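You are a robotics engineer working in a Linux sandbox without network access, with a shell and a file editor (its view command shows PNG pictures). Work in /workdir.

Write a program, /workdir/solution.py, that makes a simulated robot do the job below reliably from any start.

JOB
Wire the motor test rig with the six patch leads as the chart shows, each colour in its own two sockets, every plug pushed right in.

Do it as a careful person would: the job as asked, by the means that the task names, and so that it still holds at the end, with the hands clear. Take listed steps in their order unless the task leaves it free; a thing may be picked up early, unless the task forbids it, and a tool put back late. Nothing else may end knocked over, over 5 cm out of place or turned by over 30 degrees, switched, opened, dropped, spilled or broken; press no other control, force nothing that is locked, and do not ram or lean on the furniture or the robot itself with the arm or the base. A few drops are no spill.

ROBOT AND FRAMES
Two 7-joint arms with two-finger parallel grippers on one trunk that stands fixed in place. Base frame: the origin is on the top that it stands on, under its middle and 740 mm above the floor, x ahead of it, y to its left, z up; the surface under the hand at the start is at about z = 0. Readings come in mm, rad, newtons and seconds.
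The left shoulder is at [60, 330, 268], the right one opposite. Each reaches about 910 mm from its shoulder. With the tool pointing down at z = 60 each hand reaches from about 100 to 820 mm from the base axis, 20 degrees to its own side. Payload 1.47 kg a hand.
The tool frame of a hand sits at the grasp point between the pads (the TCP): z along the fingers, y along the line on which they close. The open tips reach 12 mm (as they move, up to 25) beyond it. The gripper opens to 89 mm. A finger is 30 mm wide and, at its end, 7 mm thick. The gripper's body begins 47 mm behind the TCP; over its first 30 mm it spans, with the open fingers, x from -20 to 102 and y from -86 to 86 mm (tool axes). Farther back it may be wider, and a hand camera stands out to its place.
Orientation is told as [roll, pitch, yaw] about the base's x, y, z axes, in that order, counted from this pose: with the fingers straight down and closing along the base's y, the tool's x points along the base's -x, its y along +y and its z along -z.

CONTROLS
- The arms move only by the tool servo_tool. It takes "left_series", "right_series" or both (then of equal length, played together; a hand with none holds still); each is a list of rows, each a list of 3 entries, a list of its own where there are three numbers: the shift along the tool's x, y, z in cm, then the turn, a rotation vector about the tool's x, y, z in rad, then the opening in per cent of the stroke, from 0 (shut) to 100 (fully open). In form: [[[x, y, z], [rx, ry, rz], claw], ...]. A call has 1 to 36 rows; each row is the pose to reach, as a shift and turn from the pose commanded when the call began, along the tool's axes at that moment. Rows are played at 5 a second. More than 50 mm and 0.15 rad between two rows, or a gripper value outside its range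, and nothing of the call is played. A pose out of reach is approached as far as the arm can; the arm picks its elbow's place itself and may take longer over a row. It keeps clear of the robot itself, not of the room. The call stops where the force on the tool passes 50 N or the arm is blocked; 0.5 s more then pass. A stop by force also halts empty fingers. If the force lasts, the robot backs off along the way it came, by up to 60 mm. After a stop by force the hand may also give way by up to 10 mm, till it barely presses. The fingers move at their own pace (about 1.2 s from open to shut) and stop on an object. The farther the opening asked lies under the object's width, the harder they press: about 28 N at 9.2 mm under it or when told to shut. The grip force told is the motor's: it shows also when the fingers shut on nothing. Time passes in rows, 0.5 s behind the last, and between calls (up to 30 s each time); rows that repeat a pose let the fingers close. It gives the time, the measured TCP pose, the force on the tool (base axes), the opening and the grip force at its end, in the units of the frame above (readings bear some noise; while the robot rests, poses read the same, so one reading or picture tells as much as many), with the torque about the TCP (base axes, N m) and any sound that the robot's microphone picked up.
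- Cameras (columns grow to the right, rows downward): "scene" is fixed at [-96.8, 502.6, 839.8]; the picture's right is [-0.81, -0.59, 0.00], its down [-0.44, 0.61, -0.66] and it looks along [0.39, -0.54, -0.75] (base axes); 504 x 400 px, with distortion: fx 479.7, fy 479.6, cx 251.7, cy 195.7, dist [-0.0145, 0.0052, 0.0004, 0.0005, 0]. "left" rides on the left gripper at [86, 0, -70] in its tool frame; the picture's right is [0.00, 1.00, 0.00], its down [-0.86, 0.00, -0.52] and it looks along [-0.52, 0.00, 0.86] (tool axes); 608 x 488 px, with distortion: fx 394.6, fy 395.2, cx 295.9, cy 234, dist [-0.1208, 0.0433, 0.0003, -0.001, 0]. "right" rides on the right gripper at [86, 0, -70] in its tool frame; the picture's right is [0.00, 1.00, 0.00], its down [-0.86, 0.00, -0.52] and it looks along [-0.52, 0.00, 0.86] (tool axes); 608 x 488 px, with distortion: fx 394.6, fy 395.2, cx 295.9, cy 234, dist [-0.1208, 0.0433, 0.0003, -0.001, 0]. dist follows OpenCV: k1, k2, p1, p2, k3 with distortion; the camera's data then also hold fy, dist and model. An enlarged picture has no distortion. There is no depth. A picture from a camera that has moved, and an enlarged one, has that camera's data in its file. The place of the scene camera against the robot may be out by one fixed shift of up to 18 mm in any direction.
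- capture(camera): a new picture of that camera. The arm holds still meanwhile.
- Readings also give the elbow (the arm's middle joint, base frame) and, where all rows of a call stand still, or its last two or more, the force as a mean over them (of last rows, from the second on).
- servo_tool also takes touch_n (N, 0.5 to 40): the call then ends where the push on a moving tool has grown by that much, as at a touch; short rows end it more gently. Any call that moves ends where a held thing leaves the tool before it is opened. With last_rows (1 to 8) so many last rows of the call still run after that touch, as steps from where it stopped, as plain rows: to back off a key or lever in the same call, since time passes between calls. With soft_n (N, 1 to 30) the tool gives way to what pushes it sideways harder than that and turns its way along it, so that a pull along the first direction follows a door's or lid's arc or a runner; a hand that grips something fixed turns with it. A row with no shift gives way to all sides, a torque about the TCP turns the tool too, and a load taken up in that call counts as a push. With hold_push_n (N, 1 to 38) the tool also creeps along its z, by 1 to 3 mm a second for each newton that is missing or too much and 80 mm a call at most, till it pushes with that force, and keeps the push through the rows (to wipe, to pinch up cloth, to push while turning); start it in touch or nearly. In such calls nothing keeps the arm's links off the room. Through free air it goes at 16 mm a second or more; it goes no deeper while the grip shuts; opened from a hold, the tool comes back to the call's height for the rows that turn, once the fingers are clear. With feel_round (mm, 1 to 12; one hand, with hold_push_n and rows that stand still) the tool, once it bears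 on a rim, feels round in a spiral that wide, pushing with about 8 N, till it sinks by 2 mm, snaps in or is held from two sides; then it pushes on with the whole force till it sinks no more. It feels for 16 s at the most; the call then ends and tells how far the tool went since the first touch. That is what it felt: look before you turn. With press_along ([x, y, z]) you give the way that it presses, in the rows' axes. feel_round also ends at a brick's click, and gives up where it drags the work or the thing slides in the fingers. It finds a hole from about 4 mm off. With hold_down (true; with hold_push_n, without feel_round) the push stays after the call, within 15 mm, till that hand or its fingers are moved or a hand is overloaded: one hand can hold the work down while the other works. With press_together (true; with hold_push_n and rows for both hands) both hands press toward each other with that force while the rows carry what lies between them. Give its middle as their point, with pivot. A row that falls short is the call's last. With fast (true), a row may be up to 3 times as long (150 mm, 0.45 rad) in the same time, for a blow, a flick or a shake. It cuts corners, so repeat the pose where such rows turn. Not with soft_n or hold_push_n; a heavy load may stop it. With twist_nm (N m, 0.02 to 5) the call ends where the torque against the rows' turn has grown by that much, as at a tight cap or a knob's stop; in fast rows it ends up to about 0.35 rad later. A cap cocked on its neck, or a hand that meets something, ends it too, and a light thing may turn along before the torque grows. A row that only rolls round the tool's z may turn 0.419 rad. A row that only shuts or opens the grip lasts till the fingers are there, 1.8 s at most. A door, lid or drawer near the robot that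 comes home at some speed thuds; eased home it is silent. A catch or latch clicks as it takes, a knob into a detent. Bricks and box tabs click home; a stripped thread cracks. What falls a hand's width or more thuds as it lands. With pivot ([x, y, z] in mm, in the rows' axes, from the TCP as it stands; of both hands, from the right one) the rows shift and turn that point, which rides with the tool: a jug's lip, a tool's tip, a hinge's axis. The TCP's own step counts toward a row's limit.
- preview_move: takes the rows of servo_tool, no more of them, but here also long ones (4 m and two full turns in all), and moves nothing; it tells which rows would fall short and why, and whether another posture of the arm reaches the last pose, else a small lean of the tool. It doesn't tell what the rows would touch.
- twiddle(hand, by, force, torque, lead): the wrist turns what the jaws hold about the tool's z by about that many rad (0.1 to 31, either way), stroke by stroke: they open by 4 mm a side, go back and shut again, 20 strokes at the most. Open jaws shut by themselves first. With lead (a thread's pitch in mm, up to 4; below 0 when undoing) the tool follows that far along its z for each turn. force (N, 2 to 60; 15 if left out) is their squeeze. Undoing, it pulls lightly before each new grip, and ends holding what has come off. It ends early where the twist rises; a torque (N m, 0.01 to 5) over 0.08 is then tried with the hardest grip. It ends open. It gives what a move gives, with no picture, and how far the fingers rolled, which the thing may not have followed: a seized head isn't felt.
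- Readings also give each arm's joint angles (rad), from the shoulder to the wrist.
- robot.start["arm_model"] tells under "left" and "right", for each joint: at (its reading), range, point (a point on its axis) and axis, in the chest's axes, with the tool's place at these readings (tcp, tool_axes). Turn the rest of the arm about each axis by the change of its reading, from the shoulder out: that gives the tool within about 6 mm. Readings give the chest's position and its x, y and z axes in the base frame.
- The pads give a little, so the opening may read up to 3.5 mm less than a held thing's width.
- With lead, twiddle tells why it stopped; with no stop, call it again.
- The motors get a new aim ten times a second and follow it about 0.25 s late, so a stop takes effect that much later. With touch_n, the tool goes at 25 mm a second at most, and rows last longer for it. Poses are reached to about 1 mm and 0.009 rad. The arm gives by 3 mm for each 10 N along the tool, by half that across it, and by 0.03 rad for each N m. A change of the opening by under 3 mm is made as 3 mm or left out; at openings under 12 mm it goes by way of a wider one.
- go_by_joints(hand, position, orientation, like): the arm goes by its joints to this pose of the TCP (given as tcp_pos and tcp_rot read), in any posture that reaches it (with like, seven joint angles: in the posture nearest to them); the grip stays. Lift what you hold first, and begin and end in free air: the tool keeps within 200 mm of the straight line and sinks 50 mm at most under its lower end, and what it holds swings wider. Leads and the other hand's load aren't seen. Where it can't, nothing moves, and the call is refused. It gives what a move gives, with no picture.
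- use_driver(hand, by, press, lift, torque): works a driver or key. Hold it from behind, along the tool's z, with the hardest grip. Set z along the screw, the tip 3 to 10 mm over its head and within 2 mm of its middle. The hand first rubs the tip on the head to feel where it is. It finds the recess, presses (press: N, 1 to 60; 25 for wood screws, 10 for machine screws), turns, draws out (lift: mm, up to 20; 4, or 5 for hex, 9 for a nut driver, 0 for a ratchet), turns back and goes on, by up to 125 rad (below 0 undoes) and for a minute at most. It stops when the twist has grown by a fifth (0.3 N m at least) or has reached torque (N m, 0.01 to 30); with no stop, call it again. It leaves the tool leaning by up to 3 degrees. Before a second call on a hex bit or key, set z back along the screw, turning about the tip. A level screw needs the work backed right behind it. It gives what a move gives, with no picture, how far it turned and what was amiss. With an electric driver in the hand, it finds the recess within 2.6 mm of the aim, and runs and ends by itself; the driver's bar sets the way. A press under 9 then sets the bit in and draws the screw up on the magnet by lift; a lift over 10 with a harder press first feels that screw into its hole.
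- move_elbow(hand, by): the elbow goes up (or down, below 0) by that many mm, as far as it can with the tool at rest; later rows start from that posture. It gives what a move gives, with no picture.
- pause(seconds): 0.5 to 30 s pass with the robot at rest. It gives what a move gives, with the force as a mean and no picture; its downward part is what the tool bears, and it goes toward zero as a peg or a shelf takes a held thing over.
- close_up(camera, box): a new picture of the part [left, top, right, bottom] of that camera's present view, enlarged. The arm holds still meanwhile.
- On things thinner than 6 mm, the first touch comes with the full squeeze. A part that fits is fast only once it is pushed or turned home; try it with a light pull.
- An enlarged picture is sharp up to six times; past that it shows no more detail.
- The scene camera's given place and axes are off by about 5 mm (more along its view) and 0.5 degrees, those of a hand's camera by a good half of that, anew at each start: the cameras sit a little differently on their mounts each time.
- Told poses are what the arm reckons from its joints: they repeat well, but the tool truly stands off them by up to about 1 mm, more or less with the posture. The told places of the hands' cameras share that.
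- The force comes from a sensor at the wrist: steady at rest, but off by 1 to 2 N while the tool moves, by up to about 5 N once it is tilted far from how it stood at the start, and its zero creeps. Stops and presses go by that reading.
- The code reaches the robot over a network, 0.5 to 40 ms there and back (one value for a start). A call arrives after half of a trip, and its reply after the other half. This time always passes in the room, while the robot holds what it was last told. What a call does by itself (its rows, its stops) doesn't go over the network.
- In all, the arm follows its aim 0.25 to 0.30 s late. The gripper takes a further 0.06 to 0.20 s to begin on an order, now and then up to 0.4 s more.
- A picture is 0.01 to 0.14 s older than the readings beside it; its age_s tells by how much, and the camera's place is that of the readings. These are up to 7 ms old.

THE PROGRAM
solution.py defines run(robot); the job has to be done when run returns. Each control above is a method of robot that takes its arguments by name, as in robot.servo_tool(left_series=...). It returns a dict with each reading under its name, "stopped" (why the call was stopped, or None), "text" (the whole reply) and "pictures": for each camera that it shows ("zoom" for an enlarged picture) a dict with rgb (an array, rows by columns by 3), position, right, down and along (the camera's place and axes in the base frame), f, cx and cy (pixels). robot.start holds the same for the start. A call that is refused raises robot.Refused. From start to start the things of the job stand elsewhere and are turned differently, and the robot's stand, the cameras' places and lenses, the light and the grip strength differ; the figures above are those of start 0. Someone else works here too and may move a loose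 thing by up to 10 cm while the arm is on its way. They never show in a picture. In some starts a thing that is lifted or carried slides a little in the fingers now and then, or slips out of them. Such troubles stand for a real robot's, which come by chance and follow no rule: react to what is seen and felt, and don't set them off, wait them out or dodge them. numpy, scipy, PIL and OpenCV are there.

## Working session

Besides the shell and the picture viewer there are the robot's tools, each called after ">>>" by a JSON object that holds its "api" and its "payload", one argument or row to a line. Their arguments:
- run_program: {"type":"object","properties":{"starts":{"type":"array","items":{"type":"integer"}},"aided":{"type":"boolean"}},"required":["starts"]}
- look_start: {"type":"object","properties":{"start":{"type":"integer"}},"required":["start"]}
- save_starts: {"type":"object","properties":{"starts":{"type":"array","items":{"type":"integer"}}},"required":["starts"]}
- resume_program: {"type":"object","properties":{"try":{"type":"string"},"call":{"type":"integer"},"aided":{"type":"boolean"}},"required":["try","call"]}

Start 0 reads:
clock: 0.0
left_tcp_pos: [406.1, 222.6, 285.7]
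left_tcp_rot: [0.002, 0.0, 0.0]
left_ft_force: [0.0, 0.0, 0.0]
left_torque: [0.0, 0.0, 0.0]
left_opening: 88.8
left_finger_force: 0.0
left_joint angles: [1.429, -0.688, -0.86, 2.231, -0.51, 1.424, -2.361]
left_elbow: [76.9, 494.0, 516.2]
right_tcp_pos: [440.8, -140.8, 287.2]
right_tcp_rot: [0.0, 0.0, 0.0]
right_ft_force: [0.0, 0.0, 0.0]
right_torque: [0.0, 0.0, 0.0]
right_opening: 88.8
right_finger_force: 0.2
right_joint angles: [1.473, -0.305, -0.895, 2.056, -0.246, 1.288, -2.471]
right_elbow: [95.1, -389.9, 557.0]
chest position: [-0.1, -0.0, 267.9]
chest axes: [[1.0, -0.0002, 0.0], [0.0002, 1.0, 0.0], [0.0, 0.0, 1.0]]
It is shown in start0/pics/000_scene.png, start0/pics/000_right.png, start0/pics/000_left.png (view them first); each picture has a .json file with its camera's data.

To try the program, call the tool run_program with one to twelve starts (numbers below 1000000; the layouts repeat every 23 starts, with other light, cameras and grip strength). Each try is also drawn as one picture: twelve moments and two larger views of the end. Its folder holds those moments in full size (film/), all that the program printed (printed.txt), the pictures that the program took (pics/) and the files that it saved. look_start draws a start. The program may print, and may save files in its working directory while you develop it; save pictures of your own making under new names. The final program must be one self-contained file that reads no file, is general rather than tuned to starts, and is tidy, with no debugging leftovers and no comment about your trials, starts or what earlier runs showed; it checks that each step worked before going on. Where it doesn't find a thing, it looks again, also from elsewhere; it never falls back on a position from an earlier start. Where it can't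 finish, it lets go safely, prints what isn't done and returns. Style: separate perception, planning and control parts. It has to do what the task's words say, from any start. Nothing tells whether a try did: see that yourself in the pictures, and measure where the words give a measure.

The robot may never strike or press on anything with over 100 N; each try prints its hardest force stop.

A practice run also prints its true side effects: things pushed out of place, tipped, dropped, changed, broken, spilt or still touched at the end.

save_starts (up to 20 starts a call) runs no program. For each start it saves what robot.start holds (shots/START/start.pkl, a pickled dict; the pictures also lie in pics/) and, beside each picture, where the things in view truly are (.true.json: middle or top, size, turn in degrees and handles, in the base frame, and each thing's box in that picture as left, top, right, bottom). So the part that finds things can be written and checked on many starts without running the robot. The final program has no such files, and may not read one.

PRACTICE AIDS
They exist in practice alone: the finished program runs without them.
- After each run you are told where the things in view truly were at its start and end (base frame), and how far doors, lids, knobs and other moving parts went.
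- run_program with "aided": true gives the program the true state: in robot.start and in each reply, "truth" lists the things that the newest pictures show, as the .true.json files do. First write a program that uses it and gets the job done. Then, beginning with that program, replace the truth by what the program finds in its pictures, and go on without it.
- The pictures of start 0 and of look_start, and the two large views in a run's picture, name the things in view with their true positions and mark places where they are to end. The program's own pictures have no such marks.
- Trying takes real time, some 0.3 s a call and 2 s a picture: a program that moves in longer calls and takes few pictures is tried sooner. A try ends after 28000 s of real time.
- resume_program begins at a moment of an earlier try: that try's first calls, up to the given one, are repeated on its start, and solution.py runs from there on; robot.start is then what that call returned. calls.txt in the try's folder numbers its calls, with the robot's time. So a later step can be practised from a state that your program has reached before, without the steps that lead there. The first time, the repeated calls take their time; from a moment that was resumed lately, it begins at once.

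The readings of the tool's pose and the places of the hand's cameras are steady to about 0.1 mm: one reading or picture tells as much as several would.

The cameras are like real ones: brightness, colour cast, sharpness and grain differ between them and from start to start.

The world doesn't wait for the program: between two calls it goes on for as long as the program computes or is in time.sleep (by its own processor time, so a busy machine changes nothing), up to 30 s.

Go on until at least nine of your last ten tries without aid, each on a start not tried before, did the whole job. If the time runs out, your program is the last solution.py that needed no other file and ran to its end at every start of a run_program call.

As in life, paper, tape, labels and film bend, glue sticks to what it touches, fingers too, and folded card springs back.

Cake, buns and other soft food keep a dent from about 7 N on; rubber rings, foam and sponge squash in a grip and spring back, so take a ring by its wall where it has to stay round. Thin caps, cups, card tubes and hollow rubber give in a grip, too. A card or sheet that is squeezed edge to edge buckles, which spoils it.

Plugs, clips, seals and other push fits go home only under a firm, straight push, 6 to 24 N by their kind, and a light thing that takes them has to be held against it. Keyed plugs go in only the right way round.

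```bash
cd /workdir; ls -laR . | head -50; cat start0/pics/*.json; nproc; free -g; python3 -c "import cv2,scipy,numpy;print(cv2.__version__,scipy.__version__,numpy.__version__)"
```

```text
.:
total 16
drwxr-xr-x  4 agent agent 4096 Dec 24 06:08 .
drwxr-xr-x 22 root  root  4096 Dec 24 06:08 ..
drwxr-xr-x  2 agent agent 4096 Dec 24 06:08 pics
drwxr-xr-x  3 agent agent 4096 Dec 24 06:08 start0

./pics:
total 8
drwxr-xr-x 2 agent agent 4096 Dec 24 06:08 .
drwxr-xr-x 4 agent agent 4096 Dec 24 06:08 ..

./start0:
total 12
drwxr-xr-x 3 agent agent 4096 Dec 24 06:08 .
drwxr-xr-x 4 agent agent 4096 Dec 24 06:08 ..
drwxr-xr-x 2 agent agent 4096 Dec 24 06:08 pics

./start0/pics:
total 1124
drwxr-xr-x 2 agent agent   4096 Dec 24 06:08 .
drwxr-xr-x 3 agent agent   4096 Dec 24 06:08 ..
-rw-r--r-- 1 agent agent    268 Jan  1  1970 000_left.json
-rw-r--r-- 1 agent agent 449788 Jan  1  1970 000_left.png
-rw-r--r-- 1 agent agent    270 Jan  1  1970 000_right.json
-rw-r--r-- 1 agent agent 346303 Jan  1  1970 000_right.png
-rw-r--r-- 1 agent agent    273 Jan  1  1970 000_scene.json
-rw-r--r-- 1 agent agent 330566 Jan  1  1970 000_scene.png
{"position": [319.8, 222.4, 356.0], "right": [-0.001, 1.0, 0.0022], "down": [0.856, -0.0004, 0.5169], "along": [0.5169, 0.0024, -0.856], "f": 394.6, "cx": 295.9, "cy": 234.0, "fy": 395.2, "dist": [-0.1208, 0.0433, 0.0003, -0.001, 0], "model": "radial", "age_s": 0.042}{"position": [354.4, -141.1, 357.0], "right": [0.0002, 1.0, 0.0008], "down": [0.8563, -0.0006, 0.5165], "along": [0.5165, 0.0005, -0.8563], "f": 394.6, "cx": 295.9, "cy": 234.0, "fy": 395.2, "dist": [-0.1208, 0.0433, 0.0003, -0.001, 0], "model": "radial", "age_s": 0.05}{"position": [-96.8, 502.6, 839.8], "right": [-0.809, -0.5878, 0.0], "down": [-0.4402, 0.6058, -0.6628], "along": [0.3896,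 -0.5362, -0.7488], "f": 479.7, "cx": 251.7, "cy": 195.7, "fy": 479.6, "dist": [-0.0145, 0.0052, 0.0004, 0.0005, 0], "model": "radial", "age_s": 0.071}2
               total        used        free      shared  buff/cache   available
Mem:               3           0           3           0           0           3
Swap:              0           0           0
4.12.0 1.16.1 2.3.5
```

View /workdir/start0/pics/000_scene.png

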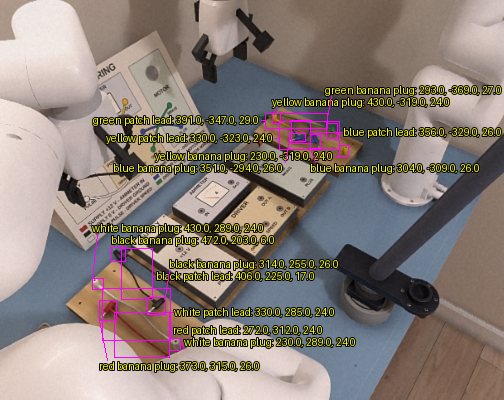

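View /workdir/start0/pics/000_right.png

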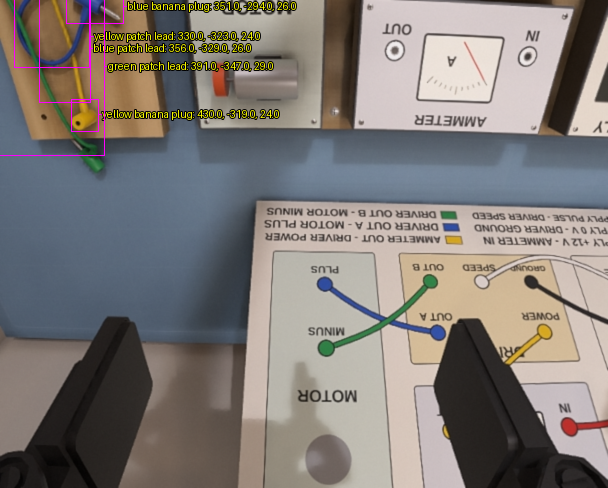

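View /workdir/start0/pics/000_left.png

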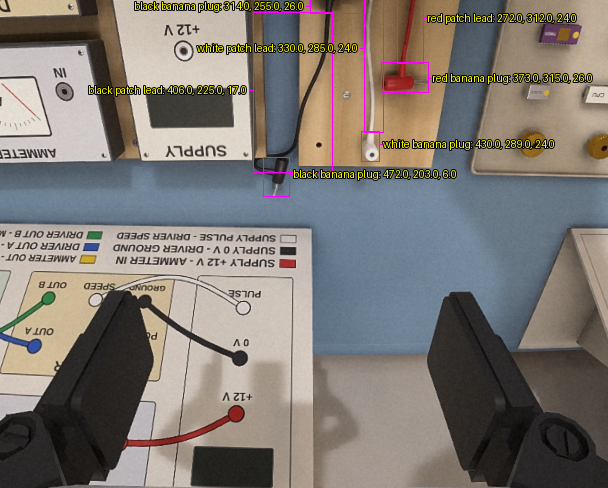

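>>> {"api": "save_starts", "payload": {
  "starts": [0,1,2,3,4,5,6,7,8,9,10,11,12,13,14,15,16,17,18,19]
}}

```text
shots/0: start.pkl, pics/000_scene.true.json, pics/000_right.true.json, pics/000_left.true.json
shots/1: start.pkl, pics/000_scene.true.json, pics/000_right.true.json, pics/000_left.true.json
shots/2: start.pkl, pics/000_scene.true.json, pics/000_right.true.json, pics/000_left.true.json
shots/3: start.pkl, pics/000_scene.true.json, pics/000_right.true.json, pics/000_left.true.json
shots/4: start.pkl, pics/000_scene.true.json, pics/000_right.true.json, pics/000_left.true.json
shots/5: start.pkl, pics/000_scene.true.json, pics/000_right.true.json, pics/000_left.true.json
shots/6: start.pkl, pics/000_scene.true.json, pics/000_right.true.json, pics/000_left.true.json
shots/7: start.pkl, pics/000_scene.true.json, pics/000_right.true.json, pics/000_left.true.json
shots/8: start.pkl, pics/000_scene.true.json, pics/000_right.true.json, pics/000_left.true.json
shots/9: start.pkl, pics/000_scene.true.json, pics/000_right.true.json, pics/000_left.true.json
shots/10: start.pkl, pics/000_scene.true.json, pics/000_right.true.json, pics/000_left.true.json
shots/11: start.pkl, pics/000_scene.true.json, pics/000_right.true.json, pics/000_left.true.json
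shots/12: start.pkl, pics/000_scene.true.json, pics/000_right.true.json, pics/000_left.true.json
shots/13: start.pkl, pics/000_scene.true.json, pics/000_right.true.json, pics/000_left.true.json
shots/14: start.pkl, pics/000_scene.true.json, pics/000_right.true.json, pics/000_left.true.json
shots/15: start.pkl, pics/000_scene.true.json, pics/000_right.true.json, pics/000_left.true.json
shots/16: start.pkl, pics/000_scene.true.json, pics/000_right.true.json, pics/000_left.true.json
shots/17: start.pkl, pics/000_scene.true.json, pics/000_right.true.json, pics/000_left.true.json
shots/18: start.pkl, pics/000_scene.true.json, pics/000_right.true.json, pics/000_left.true.json
shots/19: start.pkl, pics/000_scene.true.json, pics/000_right.true.json, pics/000_left.true.json
```

>>> {"api": "save_starts", "payload": {
  "starts": [20,21,22]
}}

```text
shots/20: start.pkl, pics/000_scene.true.json, pics/000_right.true.json, pics/000_left.true.json
shots/21: start.pkl, pics/000_scene.true.json, pics/000_right.true.json, pics/000_left.true.json
shots/22: start.pkl, pics/000_scene.true.json, pics/000_right.true.json, pics/000_left.true.json
```

```bash
cd /workdir; ls shots/0 shots/0/pics; cat shots/0/pics/000_scene.true.json; echo; python3 -c "
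import pickle
s=pickle.load(open('shots/0/start.pkl','rb'))
for k,v in s.items():
    if k=='pictures':
        for c,p in v.items(): print(c,{a:(b if a!='rgb' else b.shape) for a,b in p.items()})
    else: print(k,repr(v)[:2500])
"
```

```text
shots/0:
pics
start.pkl

shots/0/pics:
000_left.json
000_left.png
000_left.true.json
000_right.json
000_right.png
000_right.true.json
000_scene.json
000_scene.png
000_scene.true.json
{"time_s": 0.0, "things": [{"name": "red patch lead", "centre": [272.0, 312.0, 24.0], "corners": [[361.0, 310.0, 27.0], [361.0, 310.0, 27.0], [187.0, 308.0, 12.0], [187.0, 308.0, 12.0]], "top_z": 27.0, "box": [114, 312, 169, 357]}, {"name": "red banana plug", "centre": [373.0, 315.0, 26.0], "size": [20.0, 12.0, 40.0], "yaw": -178.0, "tilt": 76, "foot_top_z": [16.0, 37.0], "box": [99, 300, 116, 320]}, {"name": "black patch lead", "centre": [406.0, 225.0, 17.0], "corners": [[464.0, 193.0, 7.0], [326.0, 248.0, 26.0], [326.0, 248.0, 26.0], [461.0, 186.0, 6.0]], "top_z": 26.0, "box": [121, 248, 152, 299]}, {"name": "black banana plug", "centre": [314.0, 255.0, 26.0], "size": [20.0, 12.0, 40.0], "yaw": -5.0, "tilt": 90, "foot_top_z": [20.0, 32.0], "box": [147, 297, 165, 314]}, {"name": "black banana plug", "centre": [472.0, 203.0, 6.0], "size": [20.0, 12.0, 40.0], "yaw": -103.0, "tilt": 90, "foot_top_z": [0.0, 12.0], "box": [111, 246, 125, 261]}, {"name": "white patch lead", "centre": [330.0, 285.0, 24.0], "corners": [[418.0, 289.0, 29.0], [418.0, 289.0, 29.0], [242.0, 289.0, 29.0], [242.0, 289.0, 29.0]], "top_z": 29.0, "box": [102, 288, 170, 340]}, {"name": "white banana plug", "centre": [230.0, 289.0, 24.0], "size": [20.0, 12.0, 40.0], "yaw": 0.0, "tilt": 0, "foot_top_z": [4.0, 44.0], "box": [169, 338, 180, 350]}, {"name": "white banana plug", "centre":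 [430.0, 289.0, 24.0], "size": [20.0, 12.0, 40.0], "yaw": 180.0, "tilt": 0, "foot_top_z": [4.0, 44.0], "box": [92, 278, 103, 289]}, {"name": "yellow patch lead", "centre": [330.0, -323.0, 24.0], "corners": [[418.0, -319.0, 29.0], [418.0, -319.0, 29.0], [242.0, -319.0, 29.0], [242.0, -319.0, 29.0]], "top_z": 29.0, "box": [279, 121, 339, 149]}, {"name": "yellow banana plug", "centre": [230.0, -319.0, 24.0], "size": [20.0, 12.0, 40.0], "yaw": 0.0, "tilt": 0, "foot_top_z": [4.0, 44.0], "box": [339, 145, 348, 156]}, {"name": "yellow banana plug", "centre": [430.0, -319.0, 24.0], "size": [20.0, 12.0, 40.0], "yaw": 180.0, "tilt": 0, "foot_top_z": [4.0, 44.0], "box": [272, 113, 280, 123]}, {"name": "blue patch lead", "centre": [356.0, -329.0, 26.0], "corners": [[388.0, -343.0, 27.0], [324.0, -296.0, 24.0], [315.0, -303.0, 26.0], [363.0, -359.0, 26.0]], "top_z": 27.0, "box": [291, 120, 310, 143]}, {"name": "blue banana plug", "centre": [304.0, -309.0, 26.0], "size": [20.0, 12.0, 40.0], "yaw": 50.0, "tilt": 83, "foot_top_z": [18.0, 34.0], "box": [310, 134, 320, 148]}, {"name": "blue banana plug", "centre": [351.0, -294.0, 26.0], "size": [20.0, 12.0, 40.0], "yaw": -32.0, "tilt": 90, "foot_top_z": [20.0, 32.0], "box": [289, 133, 305, 141]}, {"name": "green patch lead", "centre": [391.0, -347.0, 29.0], "corners": [[468.0, -327.0, 14.0], [465.0, -324.0, 16.0], [306.0, -371.0, 28.0], [306.0, -371.0, 28.0]], "top_z": 32.0, "box": [265, 113, 327, 128]}, {"name": "green banana plug", "centre": [293.0, -369.0, 27.0], "size": [20.0, 12.0, 40.0], "yaw": 13.0, "tilt": 76, "foot_top_z": [16.0, 37.0], "box": [326, 123, 337, 138]}]}
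stopped None
text 'clock: 0.0\nleft_tcp_pos: [406.1, 222.6, 285.7]\nleft_tcp_rot: [0.002, 0.0, 0.0]\nleft_ft_force: [0.0, 0.0, 0.0]\nleft_torque: [0.0, 0.0, 0.0]\nleft_opening: 88.8\nleft_finger_force: 0.0\nleft_joint angles: [1.429, -0.688, -0.86, 2.231, -0.51, 1.424, -2.361]\nleft_elbow: [76.9, 494.0, 516.2]\nright_tcp_pos: [440.8, -140.8, 287.2]\nright_tcp_rot: [0.0, 0.0, 0.0]\nright_ft_force: [0.0, 0.0, 0.0]\nright_torque: [0.0, 0.0, 0.0]\nright_opening: 88.8\nright_finger_force: 0.2\nright_joint angles: [1.473, -0.305, -0.895, 2.056, -0.246, 1.288, -2.471]\nright_elbow: [95.1, -389.9, 557.0]\nchest position: [-0.1, -0.0, 267.9]\nchest axes: [[1.0, -0.0002, 0.0], [0.0002, 1.0, 0.0], [0.0, 0.0, 1.0]]'
clock 0.0
left_tcp_pos [406.1, 222.6, 285.7]
left_tcp_rot [0.002, 0.0, 0.0]
left_ft_force [0.0, 0.0, 0.0]
left_torque [0.0, 0.0, 0.0]
left_opening 88.8
left_finger_force 0.0
left_joint angles [1.429, -0.688, -0.86, 2.231, -0.51, 1.424, -2.361]
left_elbow [76.9, 494.0, 516.2]
right_tcp_pos [440.8, -140.8, 287.2]
right_tcp_rot [0.0, 0.0, 0.0]
right_ft_force [0.0, 0.0, 0.0]
right_torque [0.0, 0.0, 0.0]
right_opening 88.8
right_finger_force 0.2
right_joint angles [1.473, -0.305, -0.895, 2.056, -0.246, 1.288, -2.471]
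right_elbow [95.1, -389.9, 557.0]
chest position [-0.1, -0.0, 267.9]
chest axes [[1.0, -0.0002, 0.0], [0.0002, 1.0, 0.0], [0.0, 0.0, 1.0]]
scene {'position': array([-96.8, 502.6, 839.8]), 'right': array([-0.809 , -0.5878,  0.    ]), 'down': array([-0.4402,  0.6058, -0.6628]), 'along': array([ 0.3896, -0.5362, -0.7488]), 'f': 479.7, 'cx': 251.7, 'cy': 195.7, 'fy': 479.6, 'dist': array([-0.0145,  0.0052,  0.0004,  0.0005,  0.    ]), 'model': 'radial', 'age_s': 0.071, 'rgb': (400, 504, 3)}
right {'position': array([ 354.4, -141.1,  357. ]), 'right': array([2.e-04, 1.e+00, 8.e-04]), 'down': array([ 8.563e-01, -6.000e-04,  5.165e-01]), 'along': array([ 5.165e-01,  5.000e-04, -8.563e-01]), 'f': 394.6, 'cx': 295.9, 'cy': 234.0, 'fy': 395.2, 'dist': array([-0.1208,  0.0433,  0.0003, -0.001 ,  0.    ]), 'model': 'radial', 'age_s': 0.05, 'rgb': (488, 608, 3)}
left {'position': array([319.8, 222.4, 356. ]), 'right': array([-0.001 ,  1.    ,  0.0022]), 'down': array([ 8.560e-01, -4.000e-04,  5.169e-01]), 'along': array([ 0.5169,  0.0024, -0.856 ]), 'f': 394.6, 'cx': 295.9, 'cy': 234.0, 'fy': 395.2, 'dist': array([-0.1208,  0.0433,  0.0003, -0.001 ,  0.    ]), 'model': 'radial', 'age_s': 0.042, 'rgb': (488, 608, 3)}
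arm_model {'left': {'at': [1.42908, -0.68766, -0.86097, 2.23071, -0.50964, 1.42384, -2.36213], 'range': [[-3.05433, 3.05433], [-2.02458, 2.05949], [-3.05433, 3.05433], [-0.05236, 3.15905], [-3.05433, 3.05433], [-1.65806, 3.10669], [-3.05433, 3.05433]], 'point': [[60.0, 330.0, 0.0], [60.0, 330.0, 0.0], [33.7, 514.1, 226.4], [76.9, 493.6, 248.2], [351.7, 275.6, 264.8], [351.7, 275.6, 264.8], [405.9, 222.3, 167.8]], 'axis': [[0.0, 0.0, -1.0], [0.99, 0.1412, 0.0], [0.0896, -0.6284, -0.7727], [0.5624, 0.6722, -0.4814], [-0.7043, 0.6945, 0.1469], [0.7023, 0.7119, 0.0014], [-0.0006, -0.0014, 1.0]], 'slides': [False, False, False, False, False, False, False], 'tcp': [405.9, 222.5, 18.0], 'tool_axes': [[-1.0, -0.001, -0.0006], [-0.001, 1.0, 0.0014], [0.0006, 0.0014, -1.0]]}, 'right': {'at': [1.47288, -0.30491, -0.89605, 2.05565, -0.24662, 1.28858, -2.47156], 'range': [[-3.05433, 3.05433], [-2.02458, 2.05949], [-3.05433, 3.05433], [-0.05236, 3.15905], [-3.05433, 3.05433], [-1.65806, 3.10669], [-3.05433, 3.05433]], 'point': [[60.0, -330.0, 0.0], [60.0, -330.0, 0.0], [51.4, -417.5, 279.5], [95.3, -390.4, 289.4], [381.3, -188.0, 266.1], [381.3, -188.0, 266.1], [440.8, -140.8, 169.1]], 'axis': [[0.0, 0.0, 1.0], [-0.9952, 0.0978, 0.0], [-0.0294, -0.2987, 0.9539], [-0.5488, 0.8024, 0.2344], [0.7528, 0.5963, -0.2787], [-0.6209, 0.7839, -0.0001], [-0.0002, -0.0002, -1.0]], 'slides': [False, False, False, False, False, False, False], 'tcp': [440.8, -140.8, 19.3], 'tool_axes': [[-1.0, 0.0002, 0.0002], [0.0002, 1.0, -0.0002], [-0.0002, -0.0002, -1.0]]}}
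```

```bash
cd /workdir; mkdir -p dev view; cat > dev/mont.py <<'E'
import sys,cv2,numpy as np
def mont(files,out,cols,scale=1.0,labels=None):
    ims=[cv2.imread(f) if isinstance(f,str) else f for f in files]
    ims=[cv2.resize(i,None,fx=scale,fy=scale,interpolation=cv2.INTER_AREA if scale<1 else cv2.INTER_CUBIC) for i in ims]
    h=max(i.shape[0] for i in ims);w=max(i.shape[1] for i in ims)
    rows=(len(ims)+cols-1)//cols
    M=np.zeros((rows*h,cols*w,3),np.uint8)
    for k,i in enumerate(ims):
        r,c=divmod(k,cols);M[r*h:r*h+i.shape[0],c*w:c*w+i.shape[1]]=i
        if labels: cv2.putText(M,str(labels[k]),(c*w+4,r*h+16),0,0.5,(0,255,255),1)
    cv2.imwrite(out,M)
if __name__=='__main__':
    out,cols,scale=sys.argv[1],int(sys.argv[2]),float(sys.argv[3])
    mont(sys.argv[4:],out,cols,scale,[f.split('/')[-1] for f in sys.argv[4:]])
E
python3 dev/mont.py view/a.png 3 1 shots/{0,1,2,3,4,5,6,7,8}/pics/000_scene.png
```

```text
(no output)
```

View /workdir/view/a.png

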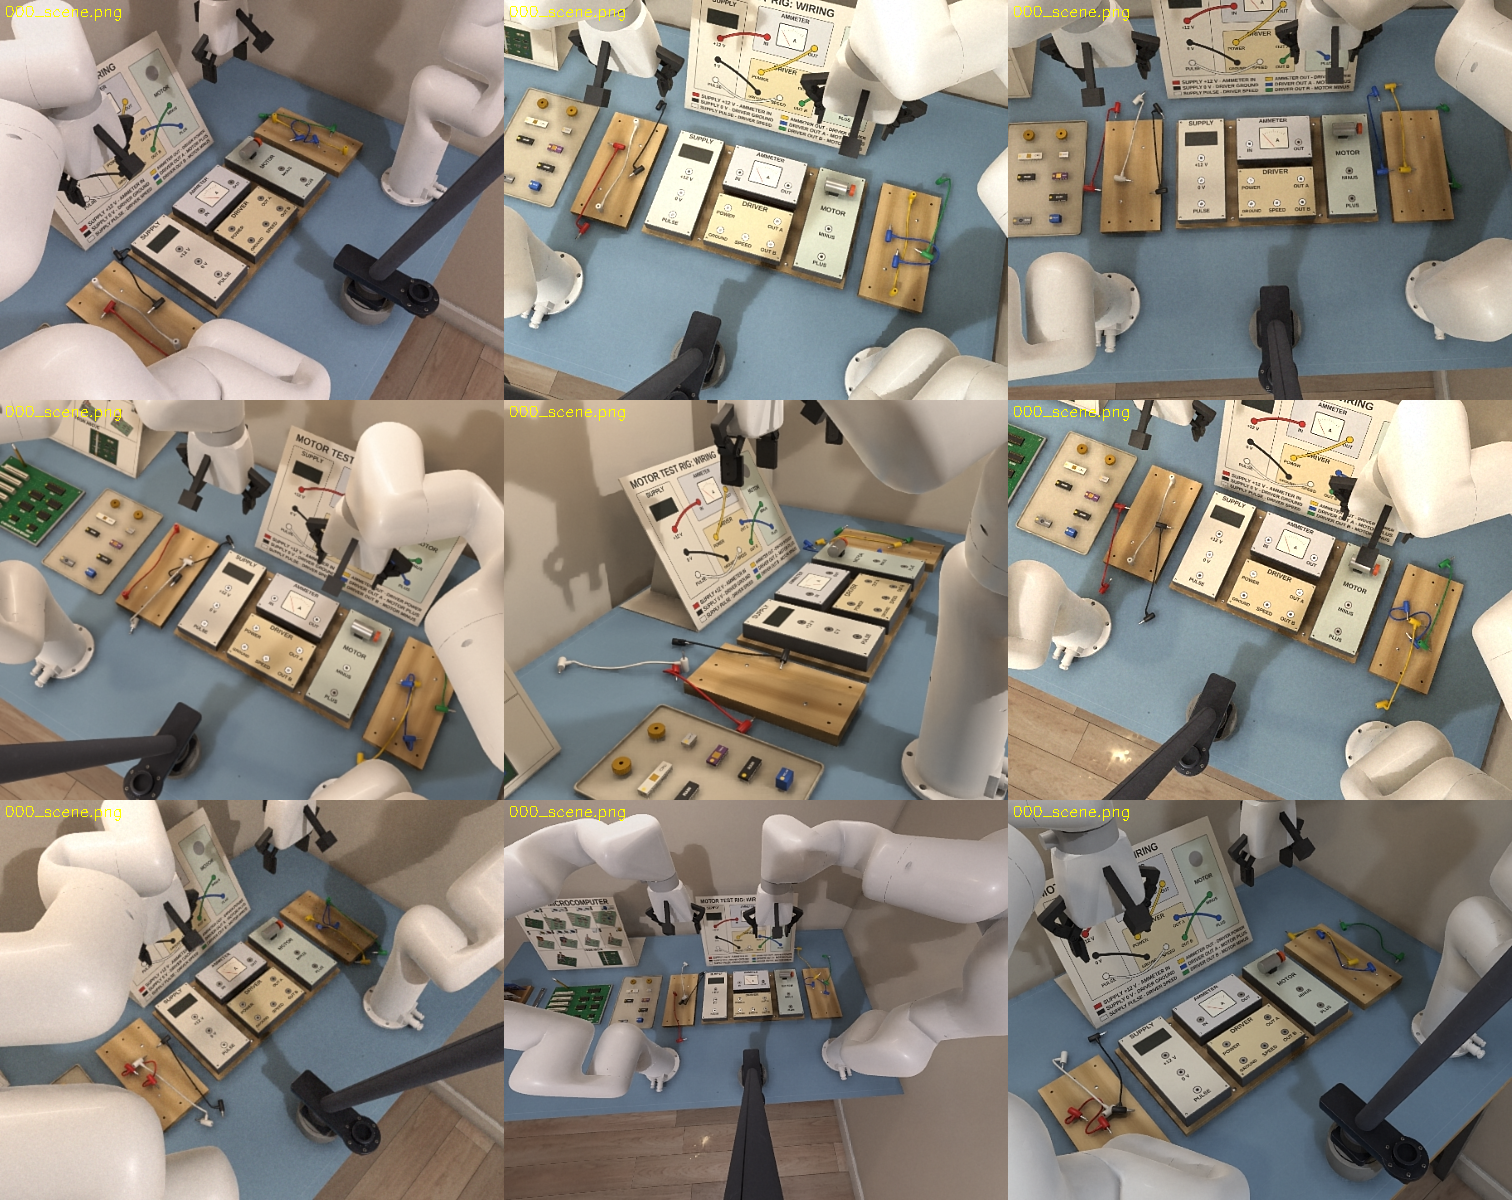

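```bash
cd /workdir; python3 - <<'E'
import json,pickle
for s in range(23):
    T={}
    names=set()
    for c in ['scene','left','right']:
        for t in json.load(open(f'shots/{s}/pics/000_{c}.true.json'))['things']:
            names.add(t['name'])
            if 'plug' in t['name']: T[(t['name'].split()[0],tuple(t['centre']))]=t
    print(s,' | '.join(f"{k[0][:3]} {int(k[1][0])},{int(k[1][1])},{int(k[1][2])} y{t['yaw']:.0f} t{t['tilt']}" for k,t in sorted(T.items())), [n for n in names if 'plug' not in n and 'lead' not in n])
E
```

```text
0 bla 314,255,26 y-5 t90 | bla 472,203,6 y-103 t90 | blu 304,-309,26 y50 t83 | blu 351,-294,26 y-32 t90 | gre 293,-369,27 y13 t76 | red 373,315,26 y-178 t76 | whi 230,289,24 y0 t0 | whi 430,289,24 y180 t0 | yel 230,-319,24 y0 t0 | yel 430,-319,24 y180 t0 []
1 bla 327,254,25 y55 t91 | bla 513,263,9 y-89 t83 | blu 297,-317,26 y-90 t89 | blu 346,-294,26 y-89 t88 | red 176,318,9 y74 t90 | red 369,315,26 y179 t90 | whi 230,289,24 y0 t0 | whi 430,289,24 y180 t0 | yel 230,-319,24 y-1 t1 | yel 430,-319,24 y180 t0 []
2 bla 290,232,26 y4 t76 | bla 479,238,9 y133 t75 | blu 320,-250,21 y4 t94 | blu 502,-249,7 y104 t95 | red 308,374,6 y-7 t76 | red 486,335,6 y85 t92 | whi 320,304,26 y-9 t76 | whi 515,278,8 y-131 t90 | yel 319,-296,27 y4 t75 | yel 519,-294,8 y-176 t96 []
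3 bla 315,212,26 y85 t90 | bla 475,162,6 y145 t90 | blu 247,-395,26 y-150 t76 | blu 347,-335,35 y7 t44 | red 230,283,24 y0 t0 | red 430,283,24 y180 t0 | whi 180,235,10 y102 t90 | whi 368,217,27 y177 t75 | yel 161,-328,8 y-68 t90 | yel 351,-348,26 y-163 t90 []
4 bla 345,236,26 y10 t76 | bla 529,246,9 y112 t87 | blu 334,-259,24 y6 t92 | blu 504,-258,5 y63 t78 | red 335,374,7 y-7 t90 | red 495,322,6 y38 t84 | whi 488,306,20 y24 t177 | whi 664,392,7 y-142 t90 | yel 313,-311,26 y-30 t90 | yel 484,-300,6 y157 t90 []
5 bla 131,214,6 y46 t75 | bla 324,258,27 y-168 t75 | blu 302,-319,26 y-27 t90 | blu 351,-283,26 y114 t90 | red 162,324,10 y79 t90 | red 336,370,7 y-169 t90 | whi 230,289,24 y0 t0 | whi 430,289,24 y180 t0 | yel 158,-314,9 y-141 t90 | yel 331,-317,27 y-176 t75 []
6 bla 161,137,7 y57 t90 | bla 357,128,26 y176 t75 | blu 305,-415,26 y22 t90 | blu 335,-384,33 y-134 t49 | red 298,205,28 y92 t78 | red 351,222,29 y100 t84 | whi 169,176,8 y-56 t76 | whi 355,192,28 y-171 t70 | yel 190,-393,7 y-44 t86 | yel 374,-400,27 y-175 t75 []
7 bla 308,275,25 y-129 t75 | bla 463,206,8 y-150 t90 | blu 322,-330,26 y-18 t90 | blu 356,-283,26 y80 t90 | red 152,270,8 y11 t90 | red 341,313,40 y-174 t178 | whi 326,275,31 y10 t58 | whi 517,291,7 y141 t90 | yel 403,-312,35 y15 t129 | yel 590,-260,7 y168 t90 []
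8 bla 313,254,29 y-27 t66 | bla 504,202,5 y173 t90 | blu 262,-340,26 y69 t90 | blu 427,-348,26 y-104 t90 | red 304,298,26 y90 t90 | red 352,323,27 y110 t80 | whi 331,269,27 y15 t76 | whi 497,287,6 y54 t80 | yel 312,-322,26 y-17 t90 | yel 482,-308,6 y-98 t90 []
9 bla 315,203,26 y-18 t90 | bla 482,153,6 y56 t90 | blu 298,-370,26 y-69 t90 | blu 345,-343,26 y-92 t90 | red 208,289,24 y15 t10 | red 409,286,38 y178 t14 | whi 334,243,26 y-29 t90 | whi 499,221,13 y-75 t123 | yel 306,-365,32 y-72 t49 | yel 483,-364,8 y-174 t76 []
10 bla 258,161,26 y-141 t90 | bla 420,110,6 y-165 t90 | blu 380,-441,29 y-105 t90 | gre 434,-467,7 y172 t75 | red 305,238,26 y1 t90 | red 475,233,5 y55 t75 | whi 325,174,27 y-173 t75 | yel 430,-367,6 y96 t83 ['wiring chart']
11 bla 310,149,25 y-28 t90 | bla 472,87,10 y11 t75 | blu 300,-408,27 y131 t94 | blu 344,-388,26 y-143 t90 | red 302,190,26 y-32 t90 | red 355,223,26 y79 t90 | whi 150,191,14 y-32 t127 | whi 339,168,26 y179 t90 | yel 230,-419,24 y0 t0 | yel 430,-419,24 y180 t0 []
12 bla 264,13,26 y93 t90 | bla 428,-37,19 y112 t13 | blu 251,-557,25 y120 t90 | blu 304,-542,26 y8 t90 | red 180,83,24 y0 t0 | red 380,83,24 y180 t0 | whi 314,58,26 y-12 t90 | whi 486,58,6 y-34 t90 | yel 211,-688,6 y-110 t90 | yel 305,-586,26 y9 t90 []
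13 bla 310,254,26 y-148 t90 | bla 471,209,6 y-158 t90 | blu 184,-241,6 y-40 t90 | blu 346,-295,25 y-81 t90 | red 342,374,6 y-5 t90 | red 518,347,5 y70 t80 | whi 230,289,24 y0 t0 | whi 430,289,24 y180 t0 | yel 321,-317,27 y-7 t74 | yel 513,-321,9 y-100 t90 []
14 bla 128,-92,12 y49 t118 | bla 317,-84,15 y-171 t123 | blu 44,-614,10 y-146 t90 | blu 218,-588,25 y-171 t76 | red 297,4,32 y160 t115 | red 337,33,26 y-150 t75 | whi 230,-11,24 y0 t0 | whi 430,-11,24 y180 t0 | yel 230,-619,24 y0 t0 | yel 430,-619,24 y180 t0 []
15 bla 129,-25,8 y73 t92 | bla 322,-21,26 y177 t76 | blu 143,-499,8 y-45 t75 | blu 321,-496,19 y-178 t110 | red 180,83,24 y0 t0 | red 380,83,24 y180 t0 | whi 89,14,6 y31 t90 | whi 287,38,40 y-171 t5 | yel 117,-563,7 y23 t90 | yel 314,-582,26 y170 t75 []
16 bla 253,-10,26 y-7 t90 | bla 425,7,6 y-83 t81 | blu 211,-596,26 y21 t90 | blu 308,-539,28 y66 t75 | red 251,48,25 y-149 t90 | red 305,68,26 y26 t90 | whi 265,44,33 y-4 t56 | whi 440,48,10 y49 t90 | yel 180,-569,24 y0 t0 | yel 380,-569,24 y180 t0 []
17 bla 181,129,9 y-149 t90 | bla 353,144,26 y-161 t76 | blu 300,-416,29 y-43 t92 | blu 349,-394,26 y-53 t90 | red 423,232,26 y-2 t90 | red 598,232,11 y-82 t99 | whi 179,175,6 y42 t90 | whi 303,156,37 y-64 t21 | yel 230,-419,24 y0 t1 | yel 430,-419,24 y-180 t1 []
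18 bla 230,45,24 y0 t0 | bla 430,45,24 y180 t0 | blu 124,-458,7 y64 t98 | blu 320,-453,21 y180 t90 | red 230,133,24 y0 t0 | red 430,133,24 y180 t0 | whi 131,93,6 y31 t75 | whi 328,107,27 y-173 t75 | yel 141,-512,9 y178 t90 | yel 312,-498,27 y176 t75 []
19 bla 327,215,20 y8 t98 | bla 515,242,7 y-179 t75 | blu 338,-284,26 y2 t83 | blu 518,-266,6 y-66 t93 | red 306,286,28 y-55 t82 | red 353,324,26 y95 t90 | whi 230,289,24 y0 t0 | whi 430,289,24 y-180 t0 | yel 316,-313,26 y7 t90 | yel 488,-293,8 y61 t79 []
20 bla 266,101,25 y-79 t90 | bla 438,94,6 y-98 t84 | blu 247,-468,26 y-79 t90 | blu 303,-444,26 y-15 t90 | red 133,160,7 y-1 t75 | red 320,205,22 y-170 t90 | whi 129,119,9 y-140 t90 | whi 296,153,26 y179 t90 | yel 327,-471,28 y43 t70 | yel 478,-471,6 y-165 t90 []
21 bla 357,174,37 y75 t25 | bla 357,185,26 y158 t90 | blu 214,-346,14 y7 t122 | blu 395,-338,10 y112 t88 | red 302,202,28 y56 t86 | red 353,224,26 y80 t88 | whi 175,176,8 y-48 t80 | whi 363,186,37 y-172 t44 | yel 310,-409,25 y-42 t90 | yel 489,-418,7 y-140 t68 []
22 bla 287,29,27 y6 t75 | bla 476,34,8 y139 t76 | blu 305,-512,26 y62 t90 | blu 346,-484,26 y162 t91 | gre 193,-538,9 y-169 t90 | red 164,120,8 y-32 t75 | red 353,155,22 y-164 t90 | whi 481,98,16 y-173 t39 | yel 144,-507,9 y130 t90 | yel 326,-513,30 y175 t64 []
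```

```bash
cd /workdir; python3 dev/mont.py view/a.png 3 0.9 shots/{1,2,3}/pics/000_left.png shots/{1,2,3}/pics/000_right.png
```

```text
(no output)
```

View /workdir/view/a.png

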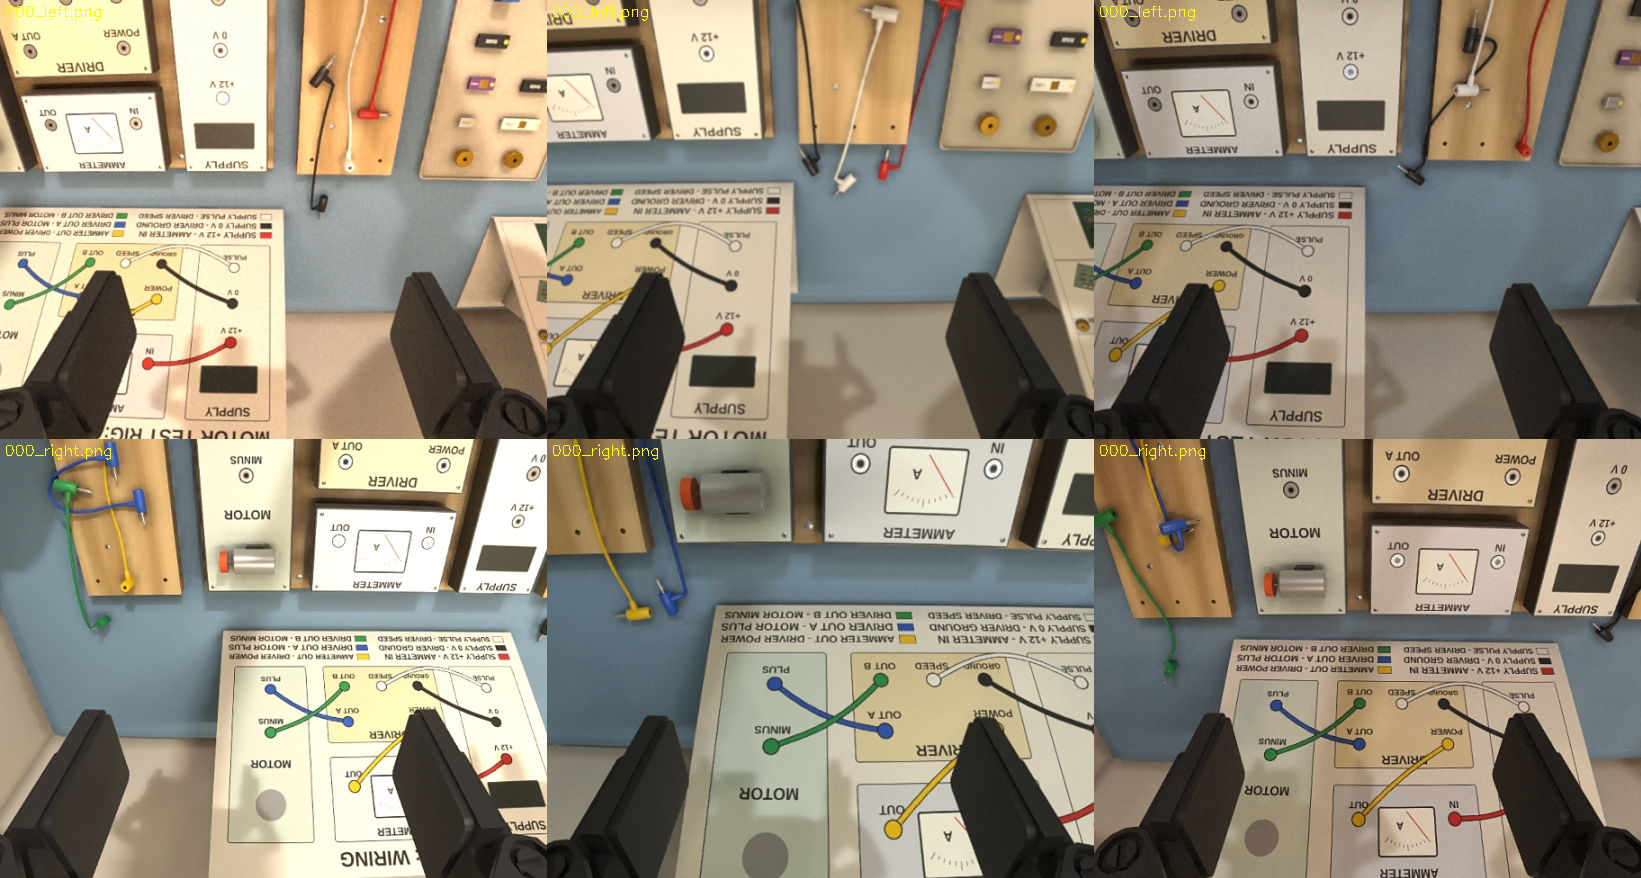

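```bash
cd /workdir; cat > dev/base.py <<'E'
import numpy as np, cv2, pickle, time
from scipy.spatial.transform import Rotation as Rot
R0 = np.diag([-1.0, 1.0, -1.0])
def rpy2R(r): return Rot.from_euler('xyz', r).as_matrix() @ R0
def R2rpy(R): return Rot.from_matrix(R @ R0).as_euler('xyz')
def unit(v):
    v=np.asarray(v,float); return v/np.linalg.norm(v)
class Bot:
    def __init__(s, robot):
        s.r=robot; s.last=robot.start; s.claw={h:100.0 for h in('left','right')}; s.log=[]
        for h in s.claw:
            if s.last[h+'_opening']<85: s.claw[h]=0.0
    def upd(s,o):
        s.last={**s.last,**o}; return o
    def pose(s,h): return np.array(s.last[h+'_tcp_pos']), rpy2R(s.last[h+'_tcp_rot'])
    def rows(s,h,p,R,claw,step=40,ang=0.13):
        p0,Rr=s.pose(h)
        d=Rr.T@(np.array(p,float)-p0); w=Rot.from_matrix(Rr.T@R).as_rotvec()
        n=int(max(1,np.ceil(np.linalg.norm(d)/step),np.ceil(np.linalg.norm(w)/ang)))
        return [[list(d*k/n/10),list(w*k/n),claw] for k in range(1,n+1)]
    def move(s,h,p,R=None,claw=None,step=40,ang=0.13,**kw):
        if claw is not None: s.claw[h]=claw
        if R is None: R=s.pose(h)[1]
        while True:
            rows=s.rows(h,p,R,s.claw[h],step,ang)
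            o=s.upd(s.r.servo_tool(**{h+'_series':rows[:36]},**kw))
            if len(rows)<=36 or o['stopped']: break
        if o['stopped']: print('stopped',o['stopped'])
        return o
    def grip(s,h,claw):
        s.claw[h]=claw
        return s.upd(s.r.servo_tool(**{h+'_series':[[[0,0,0],[0,0,0],claw]]}))
    def cap(s,c):
        o=s.upd(s.r.capture(camera=c)); s.log.append(o); return o['pictures'][c]
    def zoom(s,c,box):
        o=s.upd(s.r.close_up(camera=c,box=[int(b) for b in box])); s.log.append(o); return o['pictures']['zoom']
    def save(s,name='log.pkl'): pickle.dump(s.log,open(name,'wb'))
def project(pic,P):
    P=np.atleast_2d(P)-pic['position']
    z=P@pic['along']; x=P@pic['right']/z; y=P@pic['down']/z
    if 'dist' in pic:
        k1,k2,p1,p2,k3=pic['dist']; r2=x*x+y*y; g=1+k1*r2+k2*r2*r2
        x,y=x*g+2*p1*x*y+p2*(r2+2*x*x), y*g+p1*(r2+2*y*y)+2*p2*x*y
    return np.c_[pic['f']*x+pic['cx'],pic.get('fy',pic['f'])*y+pic['cy']]
def around(pic,P,r):
    u,v=project(pic,P)[0]; return [u-r,v-r*0.8,u+r,v+r*0.8]
CAM=np.array([86.0,0,-70]); LOOK=unit([-0.517,0,0.856])
def view(target,dist,R):
    return np.array(target)-R@LOOK*dist-R@CAM
E
cat > dev/e1.py <<'E'
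def run(robot):
    import os,sys
    print(os.getcwd(), __file__ if '__file__' in globals() else None, os.path.exists('/workdir/dev/base.py'))
    b=Bot(robot)
    Rd=rpy2R([0,0.543,0])
    print(Rd@LOOK)
    t=time.time()
    o=b.move('left',view([330,0,40],380,Rd),Rd)
    print(o['text']); print(o.keys(), o['pictures'].keys(), time.time()-t)
    p=b.cap('left')
    for box in ([100,110,320,286],[290,110,510,286],[100,220,320,396],[290,220,510,396]):
        z=b.zoom('left',box)
    print({k:(v if k!='rgb' else v.shape) for k,v in z.items()})
    print(b.last['text'])
    o=b.move('left',view([380,270,20],300,Rd),Rd)
    p=b.cap('left')
    b.zoom('left',around(p,[373,315,26],50))
    b.zoom('left',around(p,[314,255,26],50))
    b.zoom('left',around(p,[472,203,6],50))
    R=rpy2R([0,-0.5,np.pi/2])
    o=b.move('left',view([430,289,34],230,R),R)
    p=b.cap('left')
    b.zoom('left',around(p,[430,289,34],50))
    b.grip('left',0)
    p=b.cap('left')
    b.cap('scene')
    print(b.last['truth'])
    b.save()
E
cat dev/base.py dev/e1.py > solution.py
```

```text
(no output)
```

>>> {"api": "run_program", "payload": {
  "starts": [0],
  "aided": true
}}

```text
start 0: the program ran to its end; ended at 10 s after 17 calls; force stops 0; side effects: none; picture: runs/003_start0/film.png
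truly, at the start (base frame, mm): red patch lead middle [272.0, 312.0, 24.0]; red banana plug middle [373.0, 315.0, 26.0], turned -178.0 degrees; black patch lead middle [406.0, 225.0, 17.0]; black banana plug middle [314.0, 255.0, 26.0], turned -5.0 degrees; black banana plug middle [472.0, 203.0, 6.0], turned -103.0 degrees; white patch lead middle [330.0, 285.0, 24.0]; white banana plug middle [230.0, 289.0, 24.0], turned 0.0 degrees; white banana plug middle [430.0, 289.0, 24.0], turned 180.0 degrees; yellow patch lead middle [330.0, -323.0, 24.0]; yellow banana plug middle [230.0, -319.0, 24.0], turned 0.0 degrees; yellow banana plug middle [430.0, -319.0, 24.0], turned 180.0 degrees; blue patch lead middle [356.0, -329.0, 26.0]; blue banana plug middle [304.0, -309.0, 26.0], turned 50.0 degrees; blue banana plug middle [351.0, -294.0, 26.0], turned -32.0 degrees; green patch lead middle [391.0, -347.0, 29.0]; green banana plug middle [293.0, -369.0, 27.0], turned 13.0 degrees
truly, at the end (base frame, mm): red patch lead middle [272.0, 312.0, 24.0]; red banana plug middle [373.0, 315.0, 26.0], turned -178.0 degrees; black patch lead middle [406.0, 225.0, 17.0]; black banana plug middle [314.0, 255.0, 26.0], turned -5.0 degrees; black banana plug middle [472.0, 203.0, 6.0], turned -103.0 degrees; white patch lead middle [330.0, 285.0, 24.0]; white banana plug middle [230.0, 289.0, 24.0], turned 0.0 degrees; white banana plug middle [430.0, 289.0, 24.0], turned 180.0 degrees; yellow patch lead middle [330.0, -323.0, 24.0]; yellow banana plug middle [230.0, -319.0, 24.0], turned 0.0 degrees; yellow banana plug middle [430.0, -319.0, 24.0], turned 180.0 degrees; blue patch lead middle [356.0, -329.0, 26.0]; blue banana plug middle [304.0, -309.0, 26.0], turned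 50.0 degrees; blue banana plug middle [351.0, -294.0, 26.0], turned -32.0 degrees; green patch lead middle [391.0, -347.0, 29.0]; green banana plug middle [293.0, -369.0, 27.0], turned 13.0 degrees
ch lead', 'centre': [272.0, 312.0, 24.0], 'corners': [[361.0, 310.0, 27.0], [361.0, 310.0, 27.0], [187.0, 308.0, 12.0], [187.0, 308.0, 12.0]], 'top_z': 27.0}, {'name': 'red banana plug', 'centre': [373.0, 315.0, 26.0], 'size': [20.0, 12.0, 40.0], 'yaw': -178.0, 'tilt': 76, 'foot_top_z': [16.0, 37.0]}, {'name': 'black patch lead', 'centre': [406.0, 225.0, 17.0], 'corners': [[464.0, 193.0, 7.0], [326.0, 248.0, 26.0], [326.0, 248.0, 26.0], [461.0, 186.0, 6.0]], 'top_z': 26.0}, {'name': 'black banana plug', 'centre': [314.0, 255.0, 26.0], 'size': [20.0, 12.0, 40.0], 'yaw': -5.0, 'tilt': 90, 'foot_top_z': [20.0, 32.0]}, {'name': 'black banana plug', 'centre': [472.0, 203.0, 6.0], 'size': [20.0, 12.0, 40.0], 'yaw': -103.0, 'tilt': 90, 'foot_top_z': [0.0, 12.0]}, {'name': 'white patch lead', 'centre': [330.0, 285.0, 24.0], 'corners': [[418.0, 289.0, 29.0], [418.0, 289.0, 29.0], [242.0, 289.0, 29.0], [242.0, 289.0, 29.0]], 'top_z': 29.0}, {'name': 'white banana plug', 'centre': [230.0, 289.0, 24.0], 'size': [20.0, 12.0, 40.0], 'yaw': 0.0, 'tilt': 0, 'foot_top_z': [4.0, 44.0]}, {'name': 'white banana plug', 'centre': [430.0, 289.0, 24.0], 'size': [20.0, 12.0, 40.0], 'yaw': 180.0, 'tilt': 0, 'foot_top_z': [4.0, 44.0]}, {'name': 'yellow patch lead', 'centre': [330.0, -323.0, 24.0], 'corners': [[418.0, -319.0, 29.0], [418.0, -319.0, 29.0], [242.0, -319.0, 29.0], [242.0, -319.0, 29.0]], 'top_z': 29.0}, {'name': 'yellow banana plug', 'centre': [230.0, -319.0, 24.0], 'size': [20.0, 12.0, 40.0], 'yaw': 0.0, 'tilt': 0, 'foot_top_z': [4.0, 44.0]}, {'name': 'yellow banana plug', 'centre': [430.0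, -319.0, 24.0], 'size': [20.0, 12.0, 40.0], 'yaw': 180.0, 'tilt': 0, 'foot_top_z': [4.0, 44.0]}, {'name': 'blue patch lead', 'centre': [356.0, -329.0, 26.0], 'corners': [[388.0, -343.0, 27.0], [324.0, -296.0, 24.0], [315.0, -303.0, 26.0], [363.0, -359.0, 26.0]], 'top_z': 27.0}, {'name': 'blue banana plug', 'centre': [304.0, -309.0, 26.0], 'size': [20.0, 12.0, 40.0], 'yaw': 50.0, 'tilt': 83, 'foot_top_z': [18.0, 34.0]}, {'name': 'blue banana plug', 'centre': [351.0, -294.0, 26.0], 'size': [20.0, 12.0, 40.0], 'yaw': -32.0, 'tilt': 90, 'foot_top_z': [20.0, 32.0]}, {'name': 'green patch lead', 'centre': [391.0, -347.0, 29.0], 'corners': [[468.0, -327.0, 14.0], [465.0, -324.0, 16.0], [306.0, -371.0, 28.0], [306.0, -371.0, 28.0]], 'top_z': 32.0}, {'name': 'green banana plug', 'centre': [293.0, -369.0, 27.0], 'size': [20.0, 12.0, 40.0], 'yaw': 13.0, 'tilt': 76, 'foot_top_z': [16.0, 37.0]}]
```

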